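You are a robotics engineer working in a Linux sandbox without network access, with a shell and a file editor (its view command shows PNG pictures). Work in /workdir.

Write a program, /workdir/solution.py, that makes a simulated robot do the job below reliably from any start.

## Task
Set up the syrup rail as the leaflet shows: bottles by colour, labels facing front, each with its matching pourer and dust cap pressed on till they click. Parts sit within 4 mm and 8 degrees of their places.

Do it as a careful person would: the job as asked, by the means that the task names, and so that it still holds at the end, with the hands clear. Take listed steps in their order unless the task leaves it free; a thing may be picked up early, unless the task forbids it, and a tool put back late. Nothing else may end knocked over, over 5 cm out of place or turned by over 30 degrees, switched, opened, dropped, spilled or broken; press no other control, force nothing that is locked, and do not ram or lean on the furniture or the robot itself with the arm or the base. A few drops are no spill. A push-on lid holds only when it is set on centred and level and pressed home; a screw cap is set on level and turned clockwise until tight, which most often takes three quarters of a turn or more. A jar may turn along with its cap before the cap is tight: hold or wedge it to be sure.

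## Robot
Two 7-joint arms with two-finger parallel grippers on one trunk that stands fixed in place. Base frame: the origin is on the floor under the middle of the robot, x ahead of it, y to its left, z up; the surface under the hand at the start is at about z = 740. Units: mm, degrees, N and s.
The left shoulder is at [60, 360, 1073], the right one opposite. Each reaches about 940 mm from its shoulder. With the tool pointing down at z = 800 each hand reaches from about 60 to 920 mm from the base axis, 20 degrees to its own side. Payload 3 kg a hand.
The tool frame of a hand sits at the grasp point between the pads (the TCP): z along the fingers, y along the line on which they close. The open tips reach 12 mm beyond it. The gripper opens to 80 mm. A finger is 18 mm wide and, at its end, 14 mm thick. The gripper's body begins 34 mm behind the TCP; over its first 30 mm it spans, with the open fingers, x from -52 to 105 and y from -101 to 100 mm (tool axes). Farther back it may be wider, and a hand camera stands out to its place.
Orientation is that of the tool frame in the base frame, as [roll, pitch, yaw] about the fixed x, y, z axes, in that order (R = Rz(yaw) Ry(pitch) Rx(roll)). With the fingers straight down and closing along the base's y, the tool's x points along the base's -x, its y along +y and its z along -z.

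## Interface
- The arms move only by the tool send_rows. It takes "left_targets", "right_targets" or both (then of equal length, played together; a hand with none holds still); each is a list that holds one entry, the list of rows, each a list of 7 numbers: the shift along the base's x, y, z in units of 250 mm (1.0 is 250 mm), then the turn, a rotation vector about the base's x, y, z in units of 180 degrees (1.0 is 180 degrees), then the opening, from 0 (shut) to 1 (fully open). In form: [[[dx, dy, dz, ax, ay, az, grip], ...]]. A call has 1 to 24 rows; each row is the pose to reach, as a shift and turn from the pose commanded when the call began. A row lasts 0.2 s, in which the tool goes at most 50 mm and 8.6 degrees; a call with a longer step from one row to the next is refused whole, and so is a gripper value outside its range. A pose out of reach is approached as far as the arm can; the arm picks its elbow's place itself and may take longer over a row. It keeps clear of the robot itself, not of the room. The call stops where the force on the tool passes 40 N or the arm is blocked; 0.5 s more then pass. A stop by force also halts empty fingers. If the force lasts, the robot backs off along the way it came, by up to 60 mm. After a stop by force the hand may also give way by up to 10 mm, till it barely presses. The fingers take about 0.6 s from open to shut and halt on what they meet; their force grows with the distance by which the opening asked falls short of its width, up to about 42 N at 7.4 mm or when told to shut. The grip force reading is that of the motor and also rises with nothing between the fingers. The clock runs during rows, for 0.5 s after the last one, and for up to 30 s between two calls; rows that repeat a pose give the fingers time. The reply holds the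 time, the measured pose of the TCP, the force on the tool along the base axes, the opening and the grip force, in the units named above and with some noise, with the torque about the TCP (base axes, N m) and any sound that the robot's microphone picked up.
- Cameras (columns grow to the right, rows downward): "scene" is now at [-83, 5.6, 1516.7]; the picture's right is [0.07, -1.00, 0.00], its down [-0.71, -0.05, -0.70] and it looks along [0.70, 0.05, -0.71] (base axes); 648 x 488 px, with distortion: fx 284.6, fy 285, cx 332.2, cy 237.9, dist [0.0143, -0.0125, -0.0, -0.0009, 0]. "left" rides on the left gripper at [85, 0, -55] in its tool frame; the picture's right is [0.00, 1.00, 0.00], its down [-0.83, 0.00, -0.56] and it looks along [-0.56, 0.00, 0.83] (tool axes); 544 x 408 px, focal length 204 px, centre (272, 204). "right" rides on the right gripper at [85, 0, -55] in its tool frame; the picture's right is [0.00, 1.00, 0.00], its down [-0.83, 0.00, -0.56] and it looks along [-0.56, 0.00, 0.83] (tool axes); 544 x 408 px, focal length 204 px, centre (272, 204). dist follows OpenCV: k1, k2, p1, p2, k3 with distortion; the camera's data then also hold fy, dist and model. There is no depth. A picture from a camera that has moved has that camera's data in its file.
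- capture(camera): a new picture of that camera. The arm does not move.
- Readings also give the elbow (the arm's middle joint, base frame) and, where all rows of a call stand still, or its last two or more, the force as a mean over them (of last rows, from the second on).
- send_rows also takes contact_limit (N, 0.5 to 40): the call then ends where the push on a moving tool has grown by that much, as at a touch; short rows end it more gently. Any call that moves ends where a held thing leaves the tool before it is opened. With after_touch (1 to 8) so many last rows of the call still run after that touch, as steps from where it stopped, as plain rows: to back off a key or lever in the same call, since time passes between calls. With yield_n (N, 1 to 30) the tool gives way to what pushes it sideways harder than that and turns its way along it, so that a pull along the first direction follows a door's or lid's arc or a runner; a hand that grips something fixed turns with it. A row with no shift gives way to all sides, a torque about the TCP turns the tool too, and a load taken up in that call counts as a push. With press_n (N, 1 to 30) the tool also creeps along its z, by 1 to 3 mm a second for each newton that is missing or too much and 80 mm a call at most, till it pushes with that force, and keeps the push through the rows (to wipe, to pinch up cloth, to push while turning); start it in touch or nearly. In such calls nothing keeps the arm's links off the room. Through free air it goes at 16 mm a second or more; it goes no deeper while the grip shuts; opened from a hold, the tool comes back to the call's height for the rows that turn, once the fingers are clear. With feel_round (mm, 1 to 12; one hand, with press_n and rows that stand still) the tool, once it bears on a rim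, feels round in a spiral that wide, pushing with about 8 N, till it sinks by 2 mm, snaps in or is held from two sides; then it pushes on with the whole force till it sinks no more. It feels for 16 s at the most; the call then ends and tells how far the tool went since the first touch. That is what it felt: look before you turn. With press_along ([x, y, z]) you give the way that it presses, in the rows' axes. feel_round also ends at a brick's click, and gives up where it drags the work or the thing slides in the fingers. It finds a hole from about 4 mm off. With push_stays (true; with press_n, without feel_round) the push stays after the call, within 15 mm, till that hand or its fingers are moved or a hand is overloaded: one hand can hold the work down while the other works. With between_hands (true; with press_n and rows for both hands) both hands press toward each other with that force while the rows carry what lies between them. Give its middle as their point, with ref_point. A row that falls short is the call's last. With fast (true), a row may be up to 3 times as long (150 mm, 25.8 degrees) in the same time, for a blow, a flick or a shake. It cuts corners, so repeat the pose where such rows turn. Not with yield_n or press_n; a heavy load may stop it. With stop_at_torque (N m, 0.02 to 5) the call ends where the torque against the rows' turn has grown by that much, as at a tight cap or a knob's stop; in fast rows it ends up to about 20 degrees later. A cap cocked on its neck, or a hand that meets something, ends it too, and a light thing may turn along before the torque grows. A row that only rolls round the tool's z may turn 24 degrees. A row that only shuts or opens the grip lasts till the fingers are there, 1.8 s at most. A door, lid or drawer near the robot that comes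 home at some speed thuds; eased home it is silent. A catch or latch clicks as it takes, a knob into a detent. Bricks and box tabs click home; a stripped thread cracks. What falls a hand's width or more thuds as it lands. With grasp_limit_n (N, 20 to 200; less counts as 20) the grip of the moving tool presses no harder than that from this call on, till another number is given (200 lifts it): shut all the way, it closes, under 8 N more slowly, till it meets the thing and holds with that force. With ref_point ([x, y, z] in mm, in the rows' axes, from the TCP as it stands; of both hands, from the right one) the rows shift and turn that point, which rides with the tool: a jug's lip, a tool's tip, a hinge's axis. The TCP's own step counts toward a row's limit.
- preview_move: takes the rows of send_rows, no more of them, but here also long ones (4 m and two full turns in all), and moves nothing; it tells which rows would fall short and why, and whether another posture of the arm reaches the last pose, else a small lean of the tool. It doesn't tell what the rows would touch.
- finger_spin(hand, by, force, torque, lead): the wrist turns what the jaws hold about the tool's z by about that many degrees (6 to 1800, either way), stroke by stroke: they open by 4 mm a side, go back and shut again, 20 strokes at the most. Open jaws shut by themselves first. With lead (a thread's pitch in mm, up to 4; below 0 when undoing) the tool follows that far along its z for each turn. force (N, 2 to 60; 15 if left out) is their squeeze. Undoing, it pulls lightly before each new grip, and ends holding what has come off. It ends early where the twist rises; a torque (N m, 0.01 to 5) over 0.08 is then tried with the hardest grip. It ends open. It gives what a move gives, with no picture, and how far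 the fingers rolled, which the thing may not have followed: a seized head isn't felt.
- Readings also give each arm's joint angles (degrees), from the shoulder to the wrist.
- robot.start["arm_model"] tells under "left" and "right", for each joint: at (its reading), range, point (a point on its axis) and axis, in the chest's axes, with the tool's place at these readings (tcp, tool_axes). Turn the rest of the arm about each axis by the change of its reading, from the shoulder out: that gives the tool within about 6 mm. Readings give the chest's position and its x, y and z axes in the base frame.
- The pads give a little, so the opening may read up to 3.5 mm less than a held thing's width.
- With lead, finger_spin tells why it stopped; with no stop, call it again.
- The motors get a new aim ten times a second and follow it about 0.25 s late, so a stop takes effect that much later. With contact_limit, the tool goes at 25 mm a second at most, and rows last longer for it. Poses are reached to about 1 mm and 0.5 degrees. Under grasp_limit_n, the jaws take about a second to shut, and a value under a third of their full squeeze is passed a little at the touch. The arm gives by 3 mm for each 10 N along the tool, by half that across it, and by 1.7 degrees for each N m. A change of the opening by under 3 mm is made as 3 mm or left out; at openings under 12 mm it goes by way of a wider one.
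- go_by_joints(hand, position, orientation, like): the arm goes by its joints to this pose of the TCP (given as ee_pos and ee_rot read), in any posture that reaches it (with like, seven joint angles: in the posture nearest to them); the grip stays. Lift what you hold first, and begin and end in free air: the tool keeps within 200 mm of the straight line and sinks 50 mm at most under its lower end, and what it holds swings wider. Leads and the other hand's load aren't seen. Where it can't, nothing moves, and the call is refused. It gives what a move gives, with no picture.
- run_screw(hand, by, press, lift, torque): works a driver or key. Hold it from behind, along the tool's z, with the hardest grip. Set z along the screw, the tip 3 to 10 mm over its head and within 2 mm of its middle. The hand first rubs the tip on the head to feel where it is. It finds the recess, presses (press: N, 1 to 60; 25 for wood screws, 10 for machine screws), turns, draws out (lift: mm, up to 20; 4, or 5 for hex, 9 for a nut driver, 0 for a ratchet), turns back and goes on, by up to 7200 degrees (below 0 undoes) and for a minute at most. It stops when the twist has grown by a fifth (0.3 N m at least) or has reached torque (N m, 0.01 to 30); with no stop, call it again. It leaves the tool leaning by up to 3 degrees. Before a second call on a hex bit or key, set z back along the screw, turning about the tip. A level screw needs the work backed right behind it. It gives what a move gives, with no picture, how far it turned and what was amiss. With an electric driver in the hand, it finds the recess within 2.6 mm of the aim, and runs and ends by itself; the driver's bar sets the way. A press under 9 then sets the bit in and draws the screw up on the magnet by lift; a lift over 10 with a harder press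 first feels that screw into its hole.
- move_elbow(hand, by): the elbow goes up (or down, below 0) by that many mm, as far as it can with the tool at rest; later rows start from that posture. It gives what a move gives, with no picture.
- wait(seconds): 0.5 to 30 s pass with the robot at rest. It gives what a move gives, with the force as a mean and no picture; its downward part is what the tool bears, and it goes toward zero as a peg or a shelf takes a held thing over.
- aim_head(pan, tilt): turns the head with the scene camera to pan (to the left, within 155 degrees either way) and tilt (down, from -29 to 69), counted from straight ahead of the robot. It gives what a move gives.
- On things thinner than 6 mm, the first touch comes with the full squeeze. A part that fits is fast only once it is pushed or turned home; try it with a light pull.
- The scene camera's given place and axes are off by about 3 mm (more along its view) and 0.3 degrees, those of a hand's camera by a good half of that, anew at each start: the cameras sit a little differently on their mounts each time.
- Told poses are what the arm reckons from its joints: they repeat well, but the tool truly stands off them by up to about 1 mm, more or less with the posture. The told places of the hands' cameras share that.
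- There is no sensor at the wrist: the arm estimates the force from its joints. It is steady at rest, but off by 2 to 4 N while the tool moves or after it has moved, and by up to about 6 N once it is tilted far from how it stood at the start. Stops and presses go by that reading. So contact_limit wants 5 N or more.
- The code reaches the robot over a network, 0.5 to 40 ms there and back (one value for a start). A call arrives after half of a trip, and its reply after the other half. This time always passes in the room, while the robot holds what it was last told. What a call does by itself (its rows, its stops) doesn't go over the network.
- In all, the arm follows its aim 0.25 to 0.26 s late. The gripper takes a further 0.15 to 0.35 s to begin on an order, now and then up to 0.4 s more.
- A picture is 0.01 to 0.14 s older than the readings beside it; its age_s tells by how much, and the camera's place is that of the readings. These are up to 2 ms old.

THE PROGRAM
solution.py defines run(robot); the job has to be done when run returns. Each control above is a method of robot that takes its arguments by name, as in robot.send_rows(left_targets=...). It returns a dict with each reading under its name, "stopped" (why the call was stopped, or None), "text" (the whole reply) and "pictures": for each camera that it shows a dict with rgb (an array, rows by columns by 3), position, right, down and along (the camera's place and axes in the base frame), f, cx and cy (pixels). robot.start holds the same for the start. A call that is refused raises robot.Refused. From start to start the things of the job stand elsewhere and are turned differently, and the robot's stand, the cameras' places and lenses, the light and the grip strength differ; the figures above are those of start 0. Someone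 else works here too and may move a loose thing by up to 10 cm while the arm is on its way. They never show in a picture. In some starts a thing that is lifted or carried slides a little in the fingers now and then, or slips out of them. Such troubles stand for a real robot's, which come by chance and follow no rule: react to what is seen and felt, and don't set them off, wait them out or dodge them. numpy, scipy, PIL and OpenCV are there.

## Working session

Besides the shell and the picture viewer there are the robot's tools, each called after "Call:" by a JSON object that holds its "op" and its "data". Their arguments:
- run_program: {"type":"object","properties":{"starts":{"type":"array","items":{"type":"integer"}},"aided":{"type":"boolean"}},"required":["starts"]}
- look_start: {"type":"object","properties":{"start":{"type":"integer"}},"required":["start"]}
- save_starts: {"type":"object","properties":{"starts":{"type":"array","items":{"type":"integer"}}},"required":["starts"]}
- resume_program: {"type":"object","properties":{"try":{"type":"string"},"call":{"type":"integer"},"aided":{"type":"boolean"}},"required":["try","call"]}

Start 0 reads:
time_s: 0.0
left_ee_pos: [542.7, 173.2, 1077.3]
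left_ee_rot: [-179.9, -0.1, -180.0]
left_ft_force: [0.0, 0.0, 0.0]
left_ft_torque: [0.0, 0.0, 0.0]
left_finger_gap: 79.9
left_finger_force: 0.0
left_joint angles: [16.0, -5.4, 5.0, 123.9, 0.7, 61.5, 20.7]
left_elbow: [108.1, 339.2, 1394.9]
right_ee_pos: [525.4, -277.9, 1039.2]
right_ee_rot: [-180.0, 0.0, -180.0]
right_ft_force: [0.0, 0.0, 0.0]
right_ft_torque: [0.0, 0.0, 0.0]
right_finger_gap: 79.9
right_finger_force: 0.1
right_joint angles: [5.5, -10.7, 4.4, 135.6, 1.0, 55.0, 9.2]
right_elbow: [80.9, -351.9, 1399.0]
chest position: [-0.1, 0.0, 1073.1]
chest axes: [[1.0, -0.0002, 0.0], [0.0002, 1.0, 0.0], [0.0, 0.0, 1.0]]
head pan, tilt: [4.0, 45.3]
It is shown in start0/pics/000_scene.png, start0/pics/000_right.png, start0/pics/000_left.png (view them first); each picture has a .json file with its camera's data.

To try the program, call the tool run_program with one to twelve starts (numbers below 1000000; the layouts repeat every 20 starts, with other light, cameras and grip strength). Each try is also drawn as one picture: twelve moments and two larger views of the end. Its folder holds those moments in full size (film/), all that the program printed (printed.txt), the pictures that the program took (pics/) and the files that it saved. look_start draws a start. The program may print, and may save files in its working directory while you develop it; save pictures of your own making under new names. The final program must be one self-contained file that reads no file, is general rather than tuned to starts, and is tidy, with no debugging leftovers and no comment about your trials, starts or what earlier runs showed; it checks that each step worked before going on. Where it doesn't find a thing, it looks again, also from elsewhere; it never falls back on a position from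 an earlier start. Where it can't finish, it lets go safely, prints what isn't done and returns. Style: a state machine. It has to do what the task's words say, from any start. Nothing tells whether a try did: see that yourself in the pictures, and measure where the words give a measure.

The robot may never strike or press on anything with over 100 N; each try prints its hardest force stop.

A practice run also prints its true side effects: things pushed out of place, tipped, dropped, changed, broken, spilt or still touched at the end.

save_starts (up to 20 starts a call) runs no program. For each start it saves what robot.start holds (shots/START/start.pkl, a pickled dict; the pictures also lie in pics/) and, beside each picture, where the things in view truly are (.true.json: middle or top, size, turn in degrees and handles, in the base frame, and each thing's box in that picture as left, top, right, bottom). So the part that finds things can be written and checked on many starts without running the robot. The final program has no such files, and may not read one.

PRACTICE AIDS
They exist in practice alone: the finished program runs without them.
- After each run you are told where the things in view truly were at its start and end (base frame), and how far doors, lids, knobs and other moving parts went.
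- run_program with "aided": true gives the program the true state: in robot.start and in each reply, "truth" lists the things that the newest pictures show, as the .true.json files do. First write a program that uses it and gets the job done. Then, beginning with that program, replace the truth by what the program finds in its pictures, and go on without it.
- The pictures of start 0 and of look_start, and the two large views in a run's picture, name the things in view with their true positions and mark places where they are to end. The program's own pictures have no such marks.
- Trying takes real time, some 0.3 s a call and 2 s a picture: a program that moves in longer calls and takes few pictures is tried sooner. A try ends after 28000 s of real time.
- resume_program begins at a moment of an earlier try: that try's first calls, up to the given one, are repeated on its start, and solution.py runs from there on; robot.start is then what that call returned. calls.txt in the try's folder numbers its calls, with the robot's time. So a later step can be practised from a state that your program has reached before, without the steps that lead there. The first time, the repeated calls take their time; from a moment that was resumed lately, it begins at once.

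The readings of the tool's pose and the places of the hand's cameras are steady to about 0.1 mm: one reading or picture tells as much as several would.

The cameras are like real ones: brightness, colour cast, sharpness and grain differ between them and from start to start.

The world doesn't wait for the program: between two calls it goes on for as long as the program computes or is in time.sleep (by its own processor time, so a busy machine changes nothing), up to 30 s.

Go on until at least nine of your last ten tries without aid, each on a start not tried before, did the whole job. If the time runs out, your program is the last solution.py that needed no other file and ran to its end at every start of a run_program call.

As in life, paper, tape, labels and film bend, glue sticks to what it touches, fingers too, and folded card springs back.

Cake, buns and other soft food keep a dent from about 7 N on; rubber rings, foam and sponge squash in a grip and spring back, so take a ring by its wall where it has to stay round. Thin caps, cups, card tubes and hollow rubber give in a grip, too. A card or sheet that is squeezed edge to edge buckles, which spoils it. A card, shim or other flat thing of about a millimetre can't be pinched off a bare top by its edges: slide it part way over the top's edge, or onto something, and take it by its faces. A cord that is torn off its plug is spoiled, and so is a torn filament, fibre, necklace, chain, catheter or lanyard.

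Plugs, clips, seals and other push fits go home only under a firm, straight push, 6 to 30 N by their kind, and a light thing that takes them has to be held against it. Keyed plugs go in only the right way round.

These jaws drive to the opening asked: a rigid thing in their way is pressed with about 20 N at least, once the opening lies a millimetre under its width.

```bash
cd /workdir; ls -laR . | head -50; cat start0/pics/*.json; nproc; python3 -V
```

```text
.:
total 16
drwxr-xr-x  4 agent agent 4096 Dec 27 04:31 .
drwxr-xr-x 22 root  root  4096 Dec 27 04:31 ..
drwxr-xr-x  2 agent agent 4096 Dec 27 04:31 pics
drwxr-xr-x  3 agent agent 4096 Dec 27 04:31 start0

./pics:
total 8
drwxr-xr-x 2 agent agent 4096 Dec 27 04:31 .
drwxr-xr-x 4 agent agent 4096 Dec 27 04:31 ..

./start0:
total 12
drwxr-xr-x 3 agent agent 4096 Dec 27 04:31 .
drwxr-xr-x 4 agent agent 4096 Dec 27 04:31 ..
drwxr-xr-x 2 agent agent 4096 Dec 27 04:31 pics

./start0/pics:
total 960
drwxr-xr-x 2 agent agent   4096 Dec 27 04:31 .
drwxr-xr-x 3 agent agent   4096 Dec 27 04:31 ..
-rw-r--r-- 1 agent agent    193 Jan  1  1970 000_left.json
-rw-r--r-- 1 agent agent 315922 Jan  1  1970 000_left.png
-rw-r--r-- 1 agent agent    195 Jan  1  1970 000_right.json
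-rw-r--r-- 1 agent agent 262818 Jan  1  1970 000_right.png
-rw-r--r-- 1 agent agent    271 Jan  1  1970 000_scene.json
-rw-r--r-- 1 agent agent 376689 Jan  1  1970 000_scene.png
{"position": [457.9, 172.4, 1132.5], "right": [-0.0008, 1.0, 0.0001], "down": [0.8272, 0.0007, 0.5619], "along": [0.5619, 0.0005, -0.8272], "f": 203.9, "cx": 272.0, "cy": 204.0, "age_s": 0.095}{"position": [439.9, -278.2, 1093.9], "right": [-0.0004, 1.0, 0.0015], "down": [0.8266, -0.0005, 0.5627], "along": [0.5627, 0.0015, -0.8266], "f": 203.9, "cx": 272.0, "cy": 204.0, "age_s": 0.089}{"position": [-83.0, 5.6, 1516.7], "right": [0.0688, -0.9976, 0.0], "down": [-0.7087, -0.0489, -0.7038], "along": [0.7021, 0.0484, -0.7104], "f": 284.6, "cx": 332.2, "cy": 237.9, "fy": 285.0, "dist": [0.0143, -0.0125, -0.0, -0.0009, 0], "model": "radial", "age_s": 0.097}2
Python 3.13.15
```

View /workdir/start0/pics/000_scene.png

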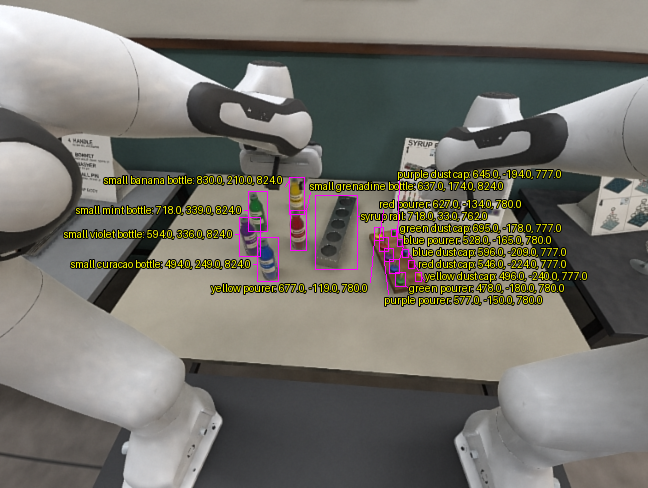

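View /workdir/start0/pics/000_right.png

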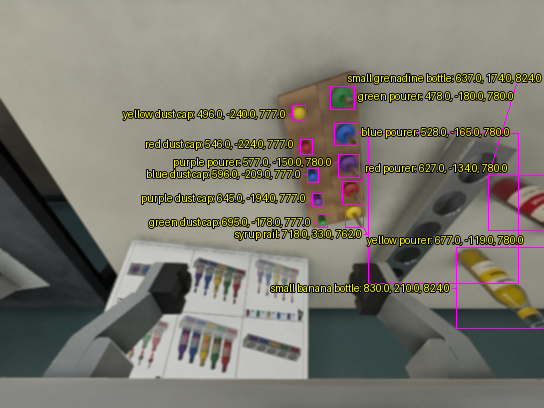

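View /workdir/start0/pics/000_left.png

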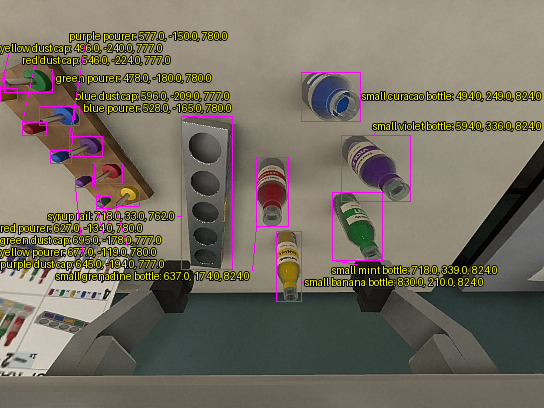

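Call:
{"op": "save_starts", "data": {"starts": [0,1,2,3,4,5,6,7,8,9,10,11,12,13,14,15,16,17,18,19]}}

```text
shots/0: start.pkl, pics/000_scene.true.json, pics/000_right.true.json, pics/000_left.true.json
shots/1: start.pkl, pics/000_scene.true.json, pics/000_right.true.json, pics/000_left.true.json
shots/2: start.pkl, pics/000_scene.true.json, pics/000_right.true.json, pics/000_left.true.json
shots/3: start.pkl, pics/000_scene.true.json, pics/000_right.true.json, pics/000_left.true.json
shots/4: start.pkl, pics/000_scene.true.json, pics/000_right.true.json, pics/000_left.true.json
shots/5: start.pkl, pics/000_scene.true.json, pics/000_right.true.json, pics/000_left.true.json
shots/6: start.pkl, pics/000_scene.true.json, pics/000_right.true.json, pics/000_left.true.json
shots/7: start.pkl, pics/000_scene.true.json, pics/000_right.true.json, pics/000_left.true.json
shots/8: start.pkl, pics/000_scene.true.json, pics/000_right.true.json, pics/000_left.true.json
shots/9: start.pkl, pics/000_scene.true.json, pics/000_right.true.json, pics/000_left.true.json
shots/10: start.pkl, pics/000_scene.true.json, pics/000_right.true.json, pics/000_left.true.json
shots/11: start.pkl, pics/000_scene.true.json, pics/000_right.true.json, pics/000_left.true.json
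shots/12: start.pkl, pics/000_scene.true.json, pics/000_right.true.json, pics/000_left.true.json
shots/13: start.pkl, pics/000_scene.true.json, pics/000_right.true.json, pics/000_left.true.json
shots/14: start.pkl, pics/000_scene.true.json, pics/000_right.true.json, pics/000_left.true.json
shots/15: start.pkl, pics/000_scene.true.json, pics/000_right.true.json, pics/000_left.true.json
shots/16: start.pkl, pics/000_scene.true.json, pics/000_right.true.json, pics/000_left.true.json
shots/17: start.pkl, pics/000_scene.true.json, pics/000_right.true.json, pics/000_left.true.json
shots/18: start.pkl, pics/000_scene.true.json, pics/000_right.true.json, pics/000_left.true.json
shots/19: start.pkl, pics/000_scene.true.json, pics/000_right.true.json, pics/000_left.true.json
```

```bash
cd /workdir; ls shots/0 shots/0/pics; cat shots/0/pics/000_scene.true.json; echo; python3 -c "
import pickle
d=pickle.load(open('shots/0/start.pkl','rb'))
for k,v in d.items():
    if k=='pictures':
        for c,p in v.items(): print(c,{a:(b if a!='rgb' else b.shape) for a,b in p.items()})
    else: print(k,':',v)
"
```

```text
shots/0:
pics
start.pkl

shots/0/pics:
000_left.json
000_left.png
000_left.true.json
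000_right.json
000_right.png
000_right.true.json
000_scene.json
000_scene.png
000_scene.true.json
{"time_s": 0.0, "things": [{"name": "syrup rail", "centre": [718.0, 33.0, 762.0], "size": [360.0, 76.0, 44.0], "yaw": 170.0, "tilt": 0, "foot_top_z": [740.0, 784.0], "box": [315, 195, 357, 269]}, {"name": "small grenadine bottle", "centre": [637.0, 174.0, 824.0], "size": [52.0, 52.0, 168.0], "yaw": -67.0, "tilt": 0, "foot_top_z": [740.0, 908.0], "box": [290, 210, 306, 250]}, {"name": "small mint bottle", "centre": [718.0, 339.0, 824.0], "size": [52.0, 52.0, 168.0], "yaw": -114.0, "tilt": 0, "foot_top_z": [740.0, 908.0], "box": [248, 191, 267, 231]}, {"name": "small banana bottle", "centre": [830.0, 210.0, 824.0], "size": [52.0, 52.0, 168.0], "yaw": -88.0, "tilt": 0, "foot_top_z": [740.0, 908.0], "box": [289, 177, 304, 214]}, {"name": "small curacao bottle", "centre": [494.0, 249.0, 824.0], "size": [52.0, 52.0, 168.0], "yaw": -111.0, "tilt": 0, "foot_top_z": [740.0, 908.0], "box": [257, 237, 278, 281]}, {"name": "small violet bottle", "centre": [594.0, 336.0, 824.0], "size": [52.0, 52.0, 168.0], "yaw": -19.0, "tilt": 0, "foot_top_z": [740.0, 908.0], "box": [239, 217, 260, 256]}, {"name": "red pourer", "centre": [627.0, -134.0, 780.0], "size": [29.0, 29.0, 68.0], "yaw": -73.0, "tilt": 0, "foot_top_z": [745.0, 814.0], "box": [379, 237, 388, 251]}, {"name": "red dust cap", "centre": [546.0, -224.0, 777.0], "size": [16.0, 16.0, 26.0], "yaw": -73.0, "tilt": 0, "foot_top_z": [764.0, 790.0], "box": [408, 260, 414, 268]}, {"name": "green pourer", "centre": [478.0, -180.0, 780.0], "size": [29.0, 29.0, 68.0], "yaw": -73.0, "tilt": 0, "foot_top_z": [745.0, 814.0], "box": [395, 272, 405, 286]}, {"name": "green dust cap", "centre": [695.0, -178.0, 777.0], "size": [16.0, 16.0, 26.0], "yaw":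 -73.0, "tilt": 0, "foot_top_z": [764.0, 790.0], "box": [391, 229, 396, 236]}, {"name": "yellow pourer", "centre": [677.0, -119.0, 780.0], "size": [29.0, 29.0, 68.0], "yaw": -73.0, "tilt": 0, "foot_top_z": [745.0, 814.0], "box": [374, 227, 383, 240]}, {"name": "yellow dust cap", "centre": [496.0, -240.0, 777.0], "size": [16.0, 16.0, 26.0], "yaw": -73.0, "tilt": 0, "foot_top_z": [764.0, 790.0], "box": [415, 272, 421, 281]}, {"name": "blue pourer", "centre": [528.0, -165.0, 780.0], "size": [29.0, 29.0, 68.0], "yaw": -73.0, "tilt": 0, "foot_top_z": [745.0, 814.0], "box": [389, 259, 399, 273]}, {"name": "blue dust cap", "centre": [596.0, -209.0, 777.0], "size": [16.0, 16.0, 26.0], "yaw": -73.0, "tilt": 0, "foot_top_z": [764.0, 790.0], "box": [402, 249, 408, 257]}, {"name": "purple pourer", "centre": [577.0, -150.0, 780.0], "size": [29.0, 29.0, 68.0], "yaw": -73.0, "tilt": 0, "foot_top_z": [745.0, 814.0], "box": [384, 248, 393, 261]}, {"name": "purple dust cap", "centre": [645.0, -194.0, 777.0], "size": [16.0, 16.0, 26.0], "yaw": -73.0, "tilt": 0, "foot_top_z": [764.0, 790.0], "box": [397, 239, 402, 246]}]}
stopped : None
text : time_s: 0.0
left_ee_pos: [542.7, 173.2, 1077.3]
left_ee_rot: [-179.9, -0.1, -180.0]
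left_ft_force: [0.0, 0.0, 0.0]
left_ft_torque: [0.0, 0.0, 0.0]
left_finger_gap: 79.9
left_finger_force: 0.0
left_joint angles: [16.0, -5.4, 5.0, 123.9, 0.7, 61.5, 20.7]
left_elbow: [108.1, 339.2, 1394.9]
right_ee_pos: [525.4, -277.9, 1039.2]
right_ee_rot: [-180.0, 0.0, -180.0]
right_ft_force: [0.0, 0.0, 0.0]
right_ft_torque: [0.0, 0.0, 0.0]
right_finger_gap: 79.9
right_finger_force: 0.1
right_joint angles: [5.5, -10.7, 4.4, 135.6, 1.0, 55.0, 9.2]
right_elbow: [80.9, -351.9, 1399.0]
chest position: [-0.1, 0.0, 1073.1]
chest axes: [[1.0, -0.0002, 0.0], [0.0002, 1.0, 0.0], [0.0, 0.0, 1.0]]
head pan, tilt: [4.0, 45.3]
time_s : 0.0
left_ee_pos : [542.7, 173.2, 1077.3]
left_ee_rot : [-179.9, -0.1, -180.0]
left_ft_force : [0.0, 0.0, 0.0]
left_ft_torque : [0.0, 0.0, 0.0]
left_finger_gap : 79.9
left_finger_force : 0.0
left_joint angles : [16.0, -5.4, 5.0, 123.9, 0.7, 61.5, 20.7]
left_elbow : [108.1, 339.2, 1394.9]
right_ee_pos : [525.4, -277.9, 1039.2]
right_ee_rot : [-180.0, 0.0, -180.0]
right_ft_force : [0.0, 0.0, 0.0]
right_ft_torque : [0.0, 0.0, 0.0]
right_finger_gap : 79.9
right_finger_force : 0.1
right_joint angles : [5.5, -10.7, 4.4, 135.6, 1.0, 55.0, 9.2]
right_elbow : [80.9, -351.9, 1399.0]
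chest position : [-0.1, 0.0, 1073.1]
chest axes : [[1.0, -0.0002, 0.0], [0.0002, 1.0, 0.0], [0.0, 0.0, 1.0]]
head pan, tilt : [4.0, 45.3]
scene {'position': array([ -83. ,    5.6, 1516.7]), 'right': array([ 0.0688, -0.9976,  0.    ]), 'down': array([-0.7087, -0.0489, -0.7038]), 'along': array([ 0.7021,  0.0484, -0.7104]), 'f': 284.6, 'cx': 332.2, 'cy': 237.9, 'fy': 285.0, 'dist': array([ 0.0143, -0.0125, -0.    , -0.0009,  0.    ]), 'model': 'radial', 'age_s': 0.097, 'rgb': (488, 648, 3)}
right {'position': array([ 439.9, -278.2, 1093.9]), 'right': array([-4.0e-04,  1.0e+00,  1.5e-03]), 'down': array([ 8.266e-01, -5.000e-04,  5.627e-01]), 'along': array([ 0.5627,  0.0015, -0.8266]), 'f': 203.9, 'cx': 272.0, 'cy': 204.0, 'age_s': 0.089, 'rgb': (408, 544, 3)}
left {'position': array([ 457.9,  172.4, 1132.5]), 'right': array([-8.e-04,  1.e+00,  1.e-04]), 'down': array([8.272e-01, 7.000e-04, 5.619e-01]), 'along': array([ 5.619e-01,  5.000e-04, -8.272e-01]), 'f': 203.9, 'cx': 272.0, 'cy': 204.0, 'age_s': 0.095, 'rgb': (408, 544, 3)}
arm_model : {'left': {'at': [16.02, -5.36, 4.96, 123.87, 0.65, 61.48, 20.7], 'range': [[-164.0, 164.0], [-99.0, 99.0], [-164.0, 164.0], [6.0, 174.0], [-164.0, 164.0], [-33.0, 179.0], [-209.0, 119.0]], 'point': [[60.0, 360.0, 0.0], [60.0, 360.0, 0.0], [31.6, 368.1, 314.6], [108.3, 338.7, 322.3], [460.5, 204.7, 211.4], [460.5, 204.7, 211.4], [542.7, 173.5, 104.4]], 'axis': [[0.0, 0.0, -1.0], [0.276, 0.9612, 0.0], [0.0898, -0.0258, -0.9956], [0.3577, 0.9338, 0.0081], [-0.8218, 0.3107, 0.4776], [0.3527, 0.9358, -0.0019], [0.0009, 0.0017, 1.0]], 'slides': [False, False, False, False, False, False, False], 'tcp': [542.6, 173.4, 4.4], 'tool_axes': [[-1.0, -0.0008, 0.0009], [-0.0008, 1.0, -0.0017], [-0.0009, -0.0017, -1.0]]}, 'right': {'at': [5.48, -10.69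, 4.42, 135.64, 0.99, 55.01, 9.23], 'range': [[-164.0, 164.0], [-99.0, 99.0], [-164.0, 164.0], [6.0, 174.0], [-164.0, 164.0], [-33.0, 179.0], [-209.0, 119.0]], 'point': [[60.0, -360.0, 0.0], [60.0, -360.0, 0.0], [1.6, -365.6, 310.5], [81.5, -351.6, 325.8], [438.5, -292.0, 173.3], [438.5, -292.0, 173.3], [525.4, -277.9, 66.3]], 'axis': [[0.0, 0.0, 1.0], [-0.0954, 0.9954, 0.0], [-0.1847, -0.0177, 0.9826], [-0.1705, 0.9853, -0.0143], [0.8088, 0.1316, -0.5732], [-0.1607, 0.987, -0.0002], [0.0003, -0.0001, -1.0]], 'slides': [False, False, False, False, False, False, False], 'tcp': [525.4, -277.9, -33.7], 'tool_axes': [[-1.0, -0.0003, -0.0003], [-0.0003, 1.0, -0.0001], [0.0003, -0.0001, -1.0]]}}
```

```bash
cd /workdir; mkdir -p v; python3 -c "
import pickle,numpy as np
from PIL import Image
for g in range(2):
  ims=[]
  for s in range(g*10,g*10+10):
    d=pickle.load(open(f'shots/{s}/start.pkl','rb'))
    ims.append(Image.fromarray(d['pictures']['scene']['rgb']).crop((120,90,570,350)))
  W=Image.new('RGB',(450*4,260*3))
  for i,m in enumerate(ims): W.paste(m,((i%4)*450,(i//4)*260))
  W.save(f'v/scenes{g}.png')
"
python3 -c "
import json
for s in range(20):
    import glob
    th={}
    for f in glob.glob(f'shots/{s}/pics/*.true.json'):
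        for t in json.load(open(f))['things']: th[t['name']]=t
    print(s,len(th))
    for n,t in sorted(th.items()):
        if 'cap' in n and 'red' not in n: continue
        if 'pourer' in n and 'red' not in n: continue
        print('   ',n,t['centre'],t['size'],t['yaw'],t['tilt'],t['foot_top_z'])
"
```

```text
0 16
    red dust cap [546.0, -224.0, 777.0] [16.0, 16.0, 26.0] -73.0 0 [764.0, 790.0]
    red pourer [627.0, -134.0, 780.0] [29.0, 29.0, 68.0] -73.0 0 [745.0, 814.0]
    small banana bottle [830.0, 210.0, 824.0] [52.0, 52.0, 168.0] -88.0 0 [740.0, 908.0]
    small curacao bottle [494.0, 249.0, 824.0] [52.0, 52.0, 168.0] -111.0 0 [740.0, 908.0]
    small grenadine bottle [637.0, 174.0, 824.0] [52.0, 52.0, 168.0] -67.0 0 [740.0, 908.0]
    small mint bottle [718.0, 339.0, 824.0] [52.0, 52.0, 168.0] -114.0 0 [740.0, 908.0]
    small violet bottle [594.0, 336.0, 824.0] [52.0, 52.0, 168.0] -19.0 0 [740.0, 908.0]
    syrup rail [718.0, 33.0, 762.0] [360.0, 76.0, 44.0] 170.0 0 [740.0, 784.0]
1 16
    red dust cap [685.0, -255.0, 777.0] [16.0, 16.0, 26.0] -113.0 0 [764.0, 790.0]
    red pourer [805.0, -239.0, 780.0] [29.0, 29.0, 68.0] -113.0 0 [745.0, 814.0]
    small banana bottle [770.0, 290.0, 824.0] [52.0, 52.0, 168.0] -176.0 0 [740.0, 908.0]
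    small curacao bottle [515.0, 132.0, 824.0] [52.0, 52.0, 168.0] -127.0 0 [740.0, 908.0]
    small grenadine bottle [697.0, 159.0, 824.0] [52.0, 52.0, 168.0] -84.0 0 [740.0, 908.0]
    small mint bottle [851.0, 327.0, 824.0] [52.0, 52.0, 168.0] -130.0 0 [740.0, 908.0]
    small violet bottle [618.0, 293.0, 824.0] [52.0, 52.0, 168.0] -36.0 0 [740.0, 908.0]
    syrup rail [766.0, 12.0, 762.0] [360.0, 76.0, 44.0] -159.0 0 [740.0, 784.0]
2 16
    red dust cap [570.0, -260.0, 777.0] [16.0, 16.0, 26.0] -81.0 0 [764.0, 790.0]
    red pourer [664.0, -183.0, 780.0] [29.0, 29.0, 68.0] -81.0 0 [745.0, 814.0]
    small banana bottle [847.0, 213.0, 824.0] [52.0, 52.0, 168.0] -106.0 0 [740.0, 908.0]
    small curacao bottle [490.0, 326.0, 824.0] [52.0, 52.0, 168.0] -3.0 0 [740.0, 908.0]
    small grenadine bottle [647.0, 341.0, 824.0] [52.0, 52.0, 168.0] 41.0 0 [740.0, 908.0]
    small mint bottle [727.0, 483.0, 824.0] [52.0, 52.0, 168.0] -128.0 0 [740.0, 908.0]
    small violet bottle [550.0, 422.0, 824.0] [52.0, 52.0, 168.0] 121.0 0 [740.0, 908.0]
    syrup rail [632.0, 98.0, 762.0] [360.0, 76.0, 44.0] -63.0 0 [740.0, 784.0]
3 16
    red dust cap [601.0, -209.0, 777.0] [16.0, 16.0, 26.0] -83.0 0 [764.0, 790.0]
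    red pourer [697.0, -135.0, 780.0] [29.0, 29.0, 68.0] -83.0 0 [745.0, 814.0]
    small banana bottle [732.0, 388.0, 824.0] [52.0, 52.0, 168.0] -56.0 0 [740.0, 908.0]
    small curacao bottle [444.0, 279.0, 824.0] [52.0, 52.0, 168.0] -129.0 0 [740.0, 908.0]
    small grenadine bottle [569.0, 266.0, 824.0] [52.0, 52.0, 168.0] -36.0 0 [740.0, 908.0]
    small mint bottle [617.0, 388.0, 824.0] [52.0, 52.0, 168.0] -141.0 0 [740.0, 908.0]
    small violet bottle [526.0, 492.0, 824.0] [52.0, 52.0, 168.0] -64.0 0 [740.0, 908.0]
    syrup rail [726.0, 141.0, 762.0] [360.0, 76.0, 44.0] 94.0 0 [740.0, 784.0]
4 16
    red dust cap [541.0, -81.0, 777.0] [16.0, 16.0, 26.0] -76.0 0 [764.0, 790.0]
    red pourer [627.0, 4.0, 780.0] [29.0, 29.0, 68.0] -76.0 0 [745.0, 814.0]
    small banana bottle [803.0, 381.0, 824.0] [52.0, 52.0, 168.0] -50.0 0 [740.0, 908.0]
    small curacao bottle [485.0, 418.0, 824.0] [52.0, 52.0, 168.0] -116.0 0 [740.0, 908.0]
    small grenadine bottle [678.0, 315.0, 824.0] [52.0, 52.0, 168.0] -141.0 0 [740.0, 908.0]
    small mint bottle [710.0, 500.0, 824.0] [52.0, 52.0, 168.0] -137.0 0 [740.0, 908.0]
    small violet bottle [518.0, 506.0, 824.0] [52.0, 52.0, 168.0] -73.0 0 [740.0, 908.0]
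    syrup rail [611.0, 194.0, 762.0] [360.0, 76.0, 44.0] -6.0 0 [740.0, 784.0]
5 16
    red dust cap [636.0, -293.0, 777.0] [16.0, 16.0, 26.0] -78.0 0 [764.0, 790.0]
    red pourer [725.0, -211.0, 780.0] [29.0, 29.0, 68.0] -78.0 0 [745.0, 814.0]
    small banana bottle [910.0, 227.0, 824.0] [52.0, 52.0, 168.0] -112.0 0 [740.0, 908.0]
    small curacao bottle [544.0, 260.0, 824.0] [52.0, 52.0, 168.0] -80.0 0 [740.0, 908.0]
    small grenadine bottle [702.0, 241.0, 824.0] [52.0, 52.0, 168.0] -78.0 0 [740.0, 908.0]
    small mint bottle [728.0, 392.0, 824.0] [52.0, 52.0, 168.0] -90.0 0 [740.0, 908.0]
    small violet bottle [631.0, 390.0, 824.0] [52.0, 52.0, 168.0] -67.0 0 [740.0, 908.0]
    syrup rail [661.0, -1.0, 762.0] [360.0, 76.0, 44.0] 25.0 0 [740.0, 784.0]
6 16
    red dust cap [499.0, -194.0, 777.0] [16.0, 16.0, 26.0] -119.0 0 [764.0, 790.0]
    red pourer [620.0, -190.0, 780.0] [29.0, 29.0, 68.0] -119.0 0 [745.0, 814.0]
    small banana bottle [735.0, 345.0, 824.0] [52.0, 52.0, 168.0] -69.0 0 [740.0, 908.0]
    small curacao bottle [494.0, 369.0, 824.0] [52.0, 52.0, 168.0] -103.0 0 [740.0, 908.0]
    small grenadine bottle [653.0, 352.0, 824.0] [52.0, 52.0, 168.0] 174.0 0 [740.0, 908.0]
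    small mint bottle [718.0, 447.0, 824.0] [52.0, 52.0, 168.0] -140.0 0 [740.0, 908.0]
    small violet bottle [595.0, 483.0, 824.0] [52.0, 52.0, 168.0] -18.0 0 [740.0, 908.0]
    syrup rail [653.0, 164.0, 762.0] [360.0, 76.0, 44.0] 154.0 0 [740.0, 784.0]
7 16
    red dust cap [668.0, -310.0, 777.0] [16.0, 16.0, 26.0] -87.0 0 [764.0, 790.0]
    red pourer [768.0, -242.0, 780.0] [29.0, 29.0, 68.0] -87.0 0 [745.0, 814.0]
    small banana bottle [892.0, 165.0, 824.0] [52.0, 52.0, 168.0] -52.0 0 [740.0, 908.0]
    small curacao bottle [536.0, 257.0, 824.0] [52.0, 52.0, 168.0] -109.0 0 [740.0, 908.0]
    small grenadine bottle [696.0, 291.0, 824.0] [52.0, 52.0, 168.0] -63.0 0 [740.0, 908.0]
    small mint bottle [763.0, 381.0, 824.0] [52.0, 52.0, 168.0] -142.0 0 [740.0, 908.0]
    small violet bottle [525.0, 361.0, 824.0] [52.0, 52.0, 168.0] -43.0 0 [740.0, 908.0]
    syrup rail [676.0, 33.0, 762.0] [360.0, 76.0, 44.0] -91.0 0 [740.0, 784.0]
8 16
    red dust cap [584.0, -268.0, 777.0] [16.0, 16.0, 26.0] -104.0 0 [764.0, 790.0]
    red pourer [700.0, -233.0, 780.0] [29.0, 29.0, 68.0] -104.0 0 [745.0, 814.0]
    small banana bottle [848.0, 306.0, 824.0] [52.0, 52.0, 168.0] -55.0 0 [740.0, 908.0]
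    small curacao bottle [612.0, 285.0, 824.0] [52.0, 52.0, 168.0] 109.0 0 [740.0, 908.0]
    small grenadine bottle [570.0, 181.0, 824.0] [52.0, 52.0, 168.0] -62.0 0 [740.0, 908.0]
    small mint bottle [756.0, 404.0, 824.0] [52.0, 52.0, 168.0] -130.0 0 [740.0, 908.0]
    small violet bottle [669.0, 432.0, 824.0] [52.0, 52.0, 168.0] -79.0 0 [740.0, 908.0]
    syrup rail [757.0, 42.0, 762.0] [360.0, 76.0, 44.0] -83.0 0 [740.0, 784.0]
9 16
    red dust cap [548.0, -98.0, 777.0] [16.0, 16.0, 26.0] -63.0 0 [764.0, 790.0]
    red pourer [612.0, 5.0, 780.0] [29.0, 29.0, 68.0] -63.0 0 [745.0, 814.0]
    small banana bottle [760.0, 323.0, 824.0] [52.0, 52.0, 168.0] -73.0 0 [740.0, 908.0]
    small curacao bottle [490.0, 364.0, 824.0] [52.0, 52.0, 168.0] -106.0 0 [740.0, 908.0]
    small grenadine bottle [652.0, 349.0, 824.0] [52.0, 52.0, 168.0] -76.0 0 [740.0, 908.0]
    small mint bottle [779.0, 503.0, 824.0] [52.0, 52.0, 168.0] -127.0 0 [740.0, 908.0]
    small violet bottle [574.0, 455.0, 824.0] [52.0, 52.0, 168.0] -57.0 0 [740.0, 908.0]
    syrup rail [614.0, 185.0, 762.0] [360.0, 76.0, 44.0] -9.0 0 [740.0, 784.0]
10 16
    red dust cap [579.0, -222.0, 777.0] [16.0, 16.0, 26.0] -112.0 0 [764.0, 790.0]
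    red pourer [699.0, -203.0, 780.0] [29.0, 29.0, 68.0] -112.0 0 [745.0, 814.0]
    small banana bottle [839.0, 332.0, 824.0] [52.0, 52.0, 168.0] -160.0 0 [740.0, 908.0]
    small curacao bottle [601.0, 341.0, 824.0] [52.0, 52.0, 168.0] -83.0 0 [740.0, 908.0]
    small grenadine bottle [694.0, 332.0, 824.0] [52.0, 52.0, 168.0] -67.0 0 [740.0, 908.0]
    small mint bottle [765.0, 475.0, 824.0] [52.0, 52.0, 168.0] -101.0 0 [740.0, 908.0]
    small violet bottle [623.0, 449.0, 824.0] [52.0, 52.0, 168.0] -80.0 0 [740.0, 908.0]
    syrup rail [708.0, 101.0, 762.0] [360.0, 76.0, 44.0] -89.0 0 [740.0, 784.0]
11 16
    red dust cap [481.0, -249.0, 777.0] [16.0, 16.0, 26.0] -65.0 0 [764.0, 790.0]
    red pourer [549.0, -149.0, 780.0] [29.0, 29.0, 68.0] -65.0 0 [745.0, 814.0]
    small banana bottle [818.0, 253.0, 824.0] [52.0, 52.0, 168.0] -61.0 0 [740.0, 908.0]
    small curacao bottle [434.0, 294.0, 824.0] [52.0, 52.0, 168.0] -110.0 0 [740.0, 908.0]
    small grenadine bottle [640.0, 350.0, 824.0] [52.0, 52.0, 168.0] -65.0 0 [740.0, 908.0]
    small mint bottle [682.0, 476.0, 824.0] [52.0, 52.0, 168.0] -144.0 0 [740.0, 908.0]
    small violet bottle [546.0, 396.0, 824.0] [52.0, 52.0, 168.0] -42.0 0 [740.0, 908.0]
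    syrup rail [621.0, 109.0, 762.0] [360.0, 76.0, 44.0] -93.0 0 [740.0, 784.0]
12 16
    red dust cap [560.0, -220.0, 777.0] [16.0, 16.0, 26.0] -87.0 0 [764.0, 790.0]
    red pourer [660.0, -152.0, 780.0] [29.0, 29.0, 68.0] -87.0 0 [745.0, 814.0]
    small banana bottle [856.0, 303.0, 824.0] [52.0, 52.0, 168.0] -42.0 0 [740.0, 908.0]
    small curacao bottle [455.0, 314.0, 824.0] [52.0, 52.0, 168.0] -35.0 0 [740.0, 908.0]
    small grenadine bottle [548.0, 250.0, 824.0] [52.0, 52.0, 168.0] -84.0 0 [740.0, 908.0]
    small mint bottle [796.0, 446.0, 824.0] [52.0, 52.0, 168.0] -126.0 0 [740.0, 908.0]
    small violet bottle [584.0, 471.0, 824.0] [52.0, 52.0, 168.0] -38.0 0 [740.0, 908.0]
    syrup rail [716.0, 108.0, 762.0] [360.0, 76.0, 44.0] -101.0 0 [740.0, 784.0]
13 16
    red dust cap [464.0, -233.0, 777.0] [16.0, 16.0, 26.0] -88.0 0 [764.0, 790.0]
    red pourer [566.0, -168.0, 780.0] [29.0, 29.0, 68.0] -88.0 0 [745.0, 814.0]
    small banana bottle [849.0, 178.0, 824.0] [52.0, 52.0, 168.0] -93.0 0 [740.0, 908.0]
    small curacao bottle [531.0, 196.0, 824.0] [52.0, 52.0, 168.0] -113.0 0 [740.0, 908.0]
    small grenadine bottle [642.0, 204.0, 824.0] [52.0, 52.0, 168.0] -86.0 0 [740.0, 908.0]
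    small mint bottle [756.0, 345.0, 824.0] [52.0, 52.0, 168.0] -114.0 0 [740.0, 908.0]
    small violet bottle [631.0, 330.0, 824.0] [52.0, 52.0, 168.0] -78.0 0 [740.0, 908.0]
    syrup rail [612.0, 82.0, 762.0] [360.0, 76.0, 44.0] 171.0 0 [740.0, 784.0]
14 16
    red dust cap [654.0, -308.0, 777.0] [16.0, 16.0, 26.0] -80.0 0 [764.0, 790.0]
    red pourer [745.0, -228.0, 780.0] [29.0, 29.0, 68.0] -80.0 0 [745.0, 814.0]
    small banana bottle [834.0, 213.0, 824.0] [52.0, 52.0, 168.0] -110.0 0 [740.0, 908.0]
    small curacao bottle [466.0, 229.0, 824.0] [52.0, 52.0, 168.0] -154.0 0 [740.0, 908.0]
    small grenadine bottle [591.0, 196.0, 824.0] [52.0, 52.0, 168.0] -43.0 0 [740.0, 908.0]
    small mint bottle [836.0, 421.0, 824.0] [52.0, 52.0, 168.0] -136.0 0 [740.0, 908.0]
    small violet bottle [619.0, 308.0, 824.0] [52.0, 52.0, 168.0] -58.0 0 [740.0, 908.0]
    syrup rail [709.0, 25.0, 762.0] [360.0, 76.0, 44.0] -98.0 0 [740.0, 784.0]
15 16
    red dust cap [580.0, -182.0, 777.0] [16.0, 16.0, 26.0] -109.0 0 [764.0, 790.0]
    red pourer [699.0, -158.0, 780.0] [29.0, 29.0, 68.0] -109.0 0 [745.0, 814.0]
    small banana bottle [655.0, 401.0, 824.0] [52.0, 52.0, 168.0] -48.0 0 [740.0, 908.0]
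    small curacao bottle [570.0, 373.0, 824.0] [52.0, 52.0, 168.0] -112.0 0 [740.0, 908.0]
    small grenadine bottle [589.0, 276.0, 824.0] [52.0, 52.0, 168.0] -68.0 0 [740.0, 908.0]
    small mint bottle [767.0, 509.0, 824.0] [52.0, 52.0, 168.0] -126.0 0 [740.0, 908.0]
    small violet bottle [632.0, 503.0, 824.0] [52.0, 52.0, 168.0] -25.0 0 [740.0, 908.0]
    syrup rail [703.0, 141.0, 762.0] [360.0, 76.0, 44.0] 96.0 0 [740.0, 784.0]
16 16
    red dust cap [510.0, -166.0, 777.0] [16.0, 16.0, 26.0] -82.0 0 [764.0, 790.0]
    red pourer [605.0, -90.0, 780.0] [29.0, 29.0, 68.0] -82.0 0 [745.0, 814.0]
    small banana bottle [758.0, 311.0, 824.0] [52.0, 52.0, 168.0] -92.0 0 [740.0, 908.0]
    small curacao bottle [418.0, 324.0, 824.0] [52.0, 52.0, 168.0] 131.0 0 [740.0, 908.0]
    small grenadine bottle [557.0, 275.0, 824.0] [52.0, 52.0, 168.0] -62.0 0 [740.0, 908.0]
    small mint bottle [682.0, 487.0, 824.0] [52.0, 52.0, 168.0] -113.0 0 [740.0, 908.0]
    small violet bottle [559.0, 370.0, 824.0] [52.0, 52.0, 168.0] 49.0 0 [740.0, 908.0]
    syrup rail [745.0, 167.0, 762.0] [360.0, 76.0, 44.0] 2.0 0 [740.0, 784.0]
17 16
    red dust cap [572.0, -184.0, 777.0] [16.0, 16.0, 26.0] -78.0 0 [764.0, 790.0]
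    red pourer [661.0, -101.0, 780.0] [29.0, 29.0, 68.0] -78.0 0 [745.0, 814.0]
    small banana bottle [824.0, 401.0, 824.0] [52.0, 52.0, 168.0] -76.0 0 [740.0, 908.0]
    small curacao bottle [631.0, 391.0, 824.0] [52.0, 52.0, 168.0] -94.0 0 [740.0, 908.0]
    small grenadine bottle [740.0, 400.0, 824.0] [52.0, 52.0, 168.0] -65.0 0 [740.0, 908.0]
    small mint bottle [867.0, 502.0, 824.0] [52.0, 52.0, 168.0] -151.0 0 [740.0, 908.0]
    small violet bottle [643.0, 479.0, 824.0] [52.0, 52.0, 168.0] 178.0 0 [740.0, 908.0]
    syrup rail [715.0, 209.0, 762.0] [360.0, 76.0, 44.0] 27.0 0 [740.0, 784.0]
18 16
    red dust cap [550.0, -252.0, 777.0] [16.0, 16.0, 26.0] -71.0 0 [764.0, 790.0]
    red pourer [628.0, -160.0, 780.0] [29.0, 29.0, 68.0] -71.0 0 [745.0, 814.0]
    small banana bottle [844.0, 235.0, 824.0] [52.0, 52.0, 168.0] -64.0 0 [740.0, 908.0]
    small curacao bottle [425.0, 129.0, 824.0] [52.0, 52.0, 168.0] -141.0 0 [740.0, 908.0]
    small grenadine bottle [651.0, 259.0, 824.0] [52.0, 52.0, 168.0] 171.0 0 [740.0, 908.0]
    small mint bottle [757.0, 344.0, 824.0] [52.0, 52.0, 168.0] -117.0 0 [740.0, 908.0]
    small violet bottle [547.0, 258.0, 824.0] [52.0, 52.0, 168.0] -97.0 0 [740.0, 908.0]
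    syrup rail [678.0, 61.0, 762.0] [360.0, 76.0, 44.0] -164.0 0 [740.0, 784.0]
19 16
    red dust cap [599.0, -305.0, 777.0] [16.0, 16.0, 26.0] -91.0 0 [764.0, 790.0]
    red pourer [704.0, -244.0, 780.0] [29.0, 29.0, 68.0] -91.0 0 [745.0, 814.0]
    small banana bottle [854.0, 181.0, 824.0] [52.0, 52.0, 168.0] -105.0 0 [740.0, 908.0]
    small curacao bottle [500.0, 163.0, 824.0] [52.0, 52.0, 168.0] -89.0 0 [740.0, 908.0]
    small grenadine bottle [626.0, 298.0, 824.0] [52.0, 52.0, 168.0] -76.0 0 [740.0, 908.0]
    small mint bottle [751.0, 413.0, 824.0] [52.0, 52.0, 168.0] -93.0 0 [740.0, 908.0]
    small violet bottle [482.0, 332.0, 824.0] [52.0, 52.0, 168.0] -42.0 0 [740.0, 908.0]
    syrup rail [690.0, 50.0, 762.0] [360.0, 76.0, 44.0] -95.0 0 [740.0, 784.0]
```

View /workdir/v/scenes0.png

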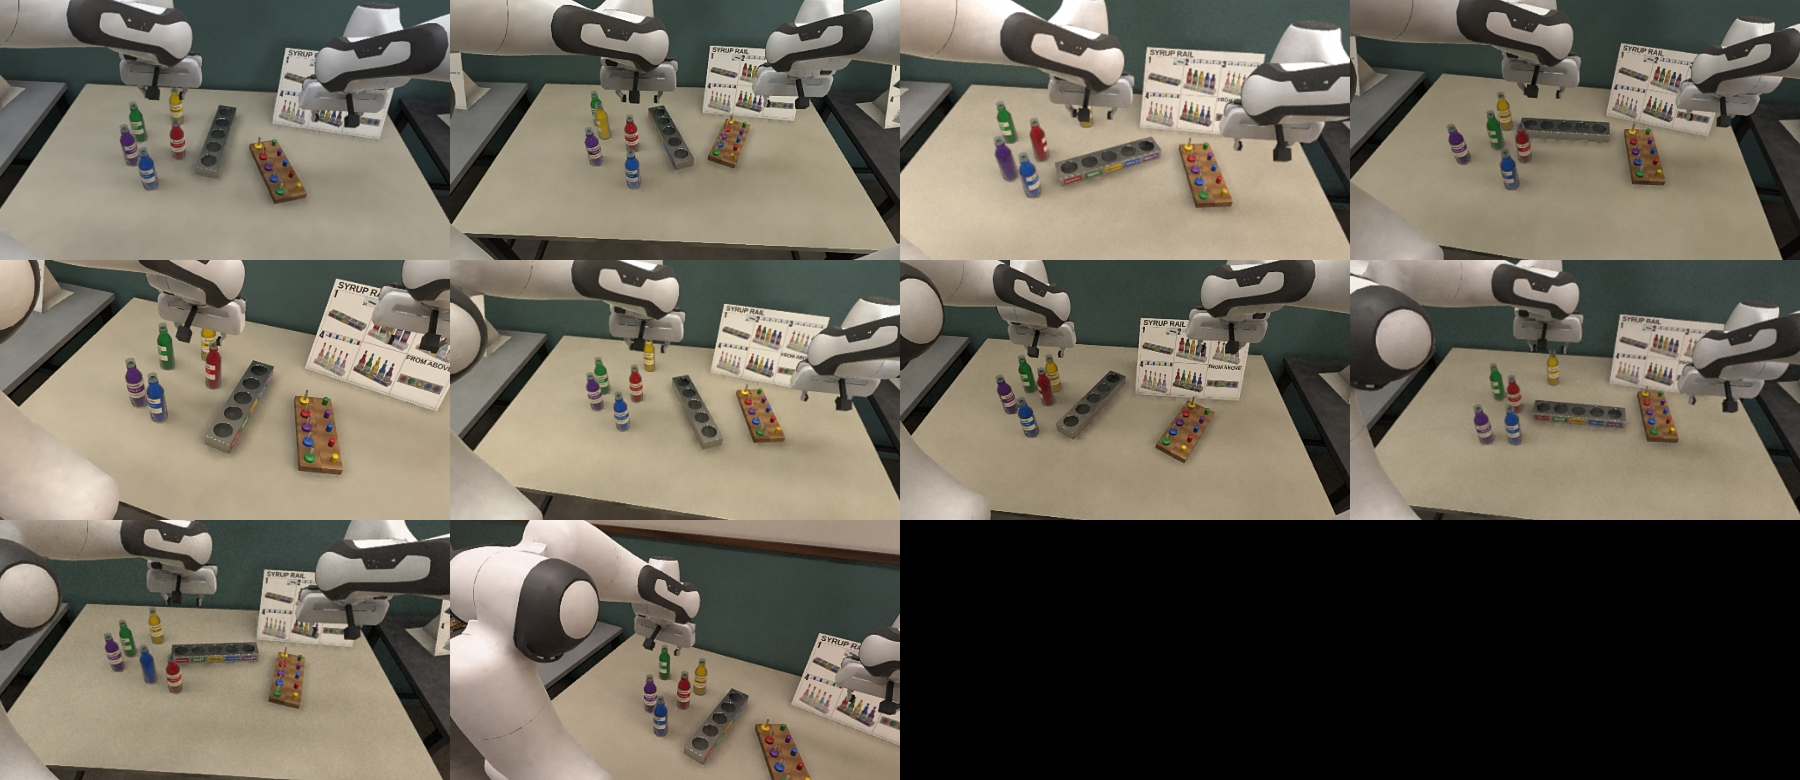

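View /workdir/v/scenes1.png

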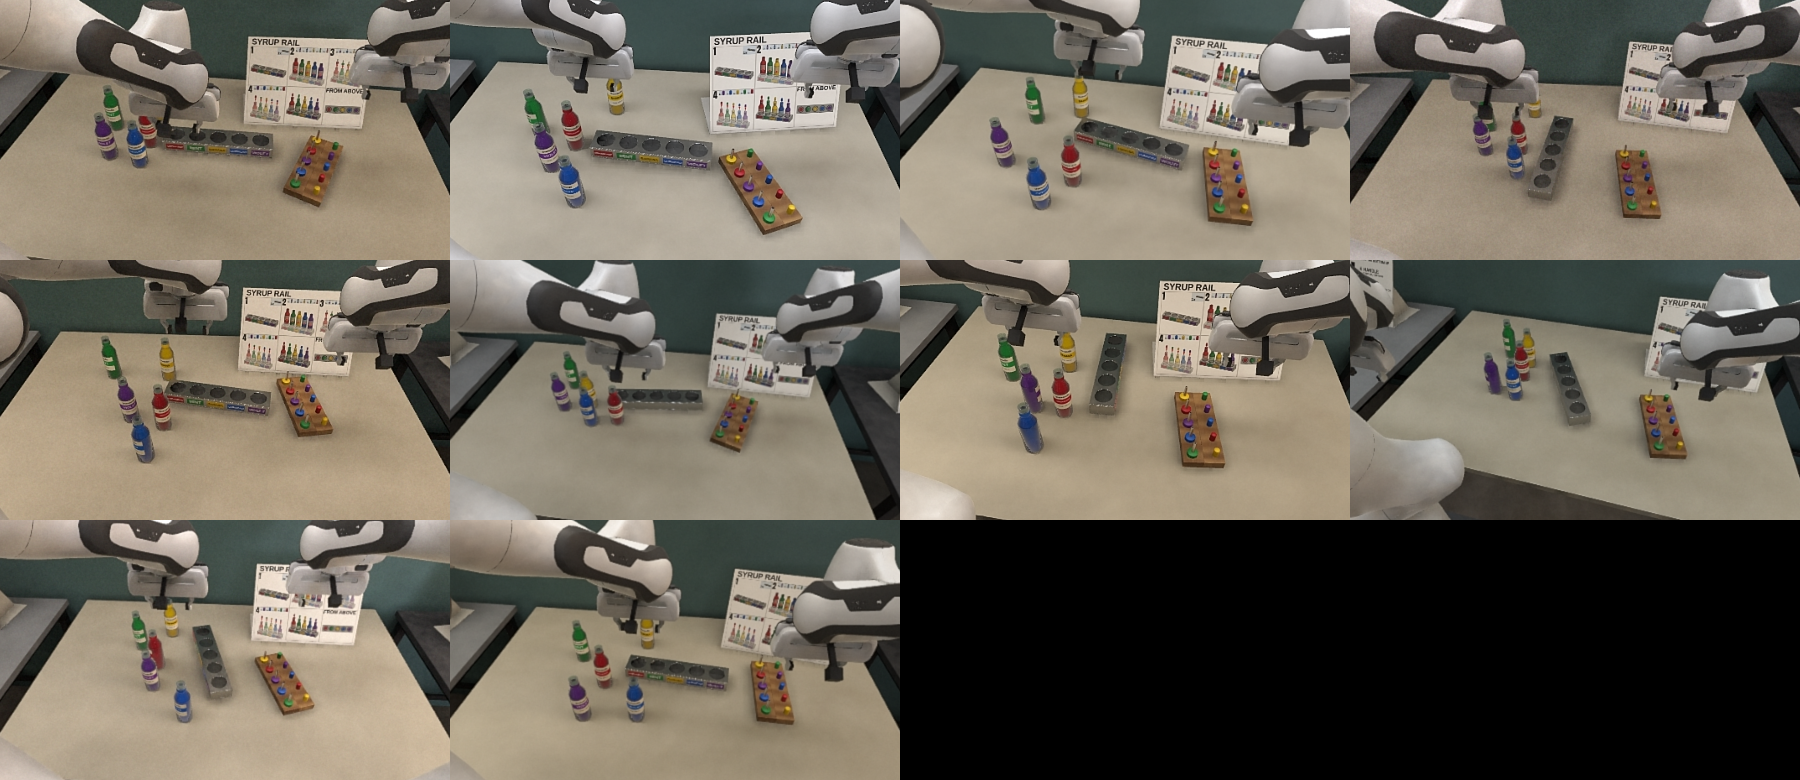

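```bash
cd /workdir; mkdir -p dev; cat > dev/base.py <<'EOF'
import math, time
import numpy as np
import cv2
from scipy.spatial.transform import Rotation as Rot

DOWN = np.diag([-1.0, 1.0, -1.0])
def rz(d): return Rot.from_euler('z', d, degrees=True).as_matrix()
def ry(d): return Rot.from_euler('y', d, degrees=True).as_matrix()
def rx(d): return Rot.from_euler('x', d, degrees=True).as_matrix()

class Arm:
    def __init__(s, robot, name):
        s.robot, s.name = robot, name
        s.read(robot.start); s.sync(); s.grip = min(1.0, s.gap/80)
        if s.grip>0.98: s.grip=1.0
    def read(s, r):
        s.last = r
        s.p = np.array(r[s.name+'_ee_pos'], float)
        s.R = Rot.from_euler('xyz', r[s.name+'_ee_rot'], degrees=True).as_matrix()
        s.gap = r[s.name+'_finger_gap']; s.F = np.array(r[s.name+'_ft_force'])
        s.q = np.array(r[s.name+'_joint angles'])
    def sync(s):
        s.cp, s.cR = s.p.copy(), s.R.copy()
    def move(s, p=None, R=None, grip=None, step=40, astep=8, hold=0, **kw):
        p = s.cp if p is None else np.array(p, float)
        R = s.cR if R is None else R
        if grip is not None: s.grip = grip
        d = p - s.cp; w = Rot.from_matrix(R @ s.cR.T).as_rotvec(degrees=True)
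        n = max(1, int(math.ceil(max(np.linalg.norm(d)/step, np.linalg.norm(w)/astep))))
        fr = [(i+1)/n for i in range(n)] + [1.0]*hold
        done = 0
        p0, R0 = s.cp.copy(), s.cR.copy()
        while fr:
            part, fr = fr[:24], fr[24:]
            rows = [[*(d*(f-done)/250), *(w*(f-done)/180), s.grip] for f in part]
            rows = [[float(v) for v in r] for r in rows]
            r = s.robot.send_rows(**{s.name+'_targets': [rows]}, **kw)
            done = part[-1]
            s.read(r)
            s.cp = p0 + d*done; s.cR = Rot.from_rotvec(w*done, degrees=True).as_matrix() @ R0
            if r['stopped']:
                print('STOPPED', r['stopped']); s.sync(); break
        return r
    def look(s):
        r = s.robot.capture(camera=s.name); s.read(r)
        return r['pictures'][s.name]
CAM = np.array([85.0,0,-55])
def cam_pose(campos, azim, elev):
    """tool pose s.t. the camera at campos looks along azimuth, elev (deg below the horizon)"""
    R = rz(azim) @ ry(-(55.8-elev)) @ DOWN
    return np.array(campos,float) - R @ CAM, R
EOF
cat > dev/e1.py <<'EOF'
import pickle
def run(robot):
    L, Rr = Arm(robot,'left'), Arm(robot,'right')
    pics=[]
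    r = Rr.move(Rr.cp+[0,0,10]); print(r['text']); print(r['pictures'].keys())
    for cp,az,el in [((640,-260,1020),0,30),((700,-260,960),0,22),((740,-190,960),0,22),((740,-320,960),0,22),((720,-190,900),0,15),((720,-320,900),0,15)]:
        p,R = cam_pose(cp,az,el)
        r=Rr.move(p,R); print(p, Rr.p, Rr.q)
        pics.append(Rr.look())
    r=robot.capture(camera='scene'); print(r['text'])
    pickle.dump(pics,open('e1.pkl','wb'))
EOF
python3 - <<'EOF'
import pickle,numpy as np
d=pickle.load(open('/workdir/shots/0/start.pkl','rb'))
def ray(p,u,v): 
    return p['along']+p['right']*(u-p['cx'])/p['f']+p['down']*(v-p['cy'])/p['f']
p=d['pictures']['right']
for u,v in [(133,240),(308,258)]:
    r=ray(p,u,v); print(p['position']+r*(740-p['position'][2])/r[2])
p=d['pictures']['scene']
for u,v in [(393,216),(500,228)]:
    r=ray(p,u,v); print(p['position']+r*(740-p['position'][2])/r[2])
r=ray(p,405,139)
for x in (850,900,950): print(p['position']+r*(x-p['position'][0])/r[0])
EOF
```

```text
[ 784.39259482 -608.78498038  740.        ]
[ 848.26109359 -185.2331736   740.        ]
[ 829.91548426 -184.90237805  740.        ]
[ 785.87248442 -603.69943961  740.        ]
[ 850.         -177.71173658 1066.77626979]
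[ 900.         -187.53551667 1042.6646015 ]
[ 950.         -197.35929677 1018.55293321]
```

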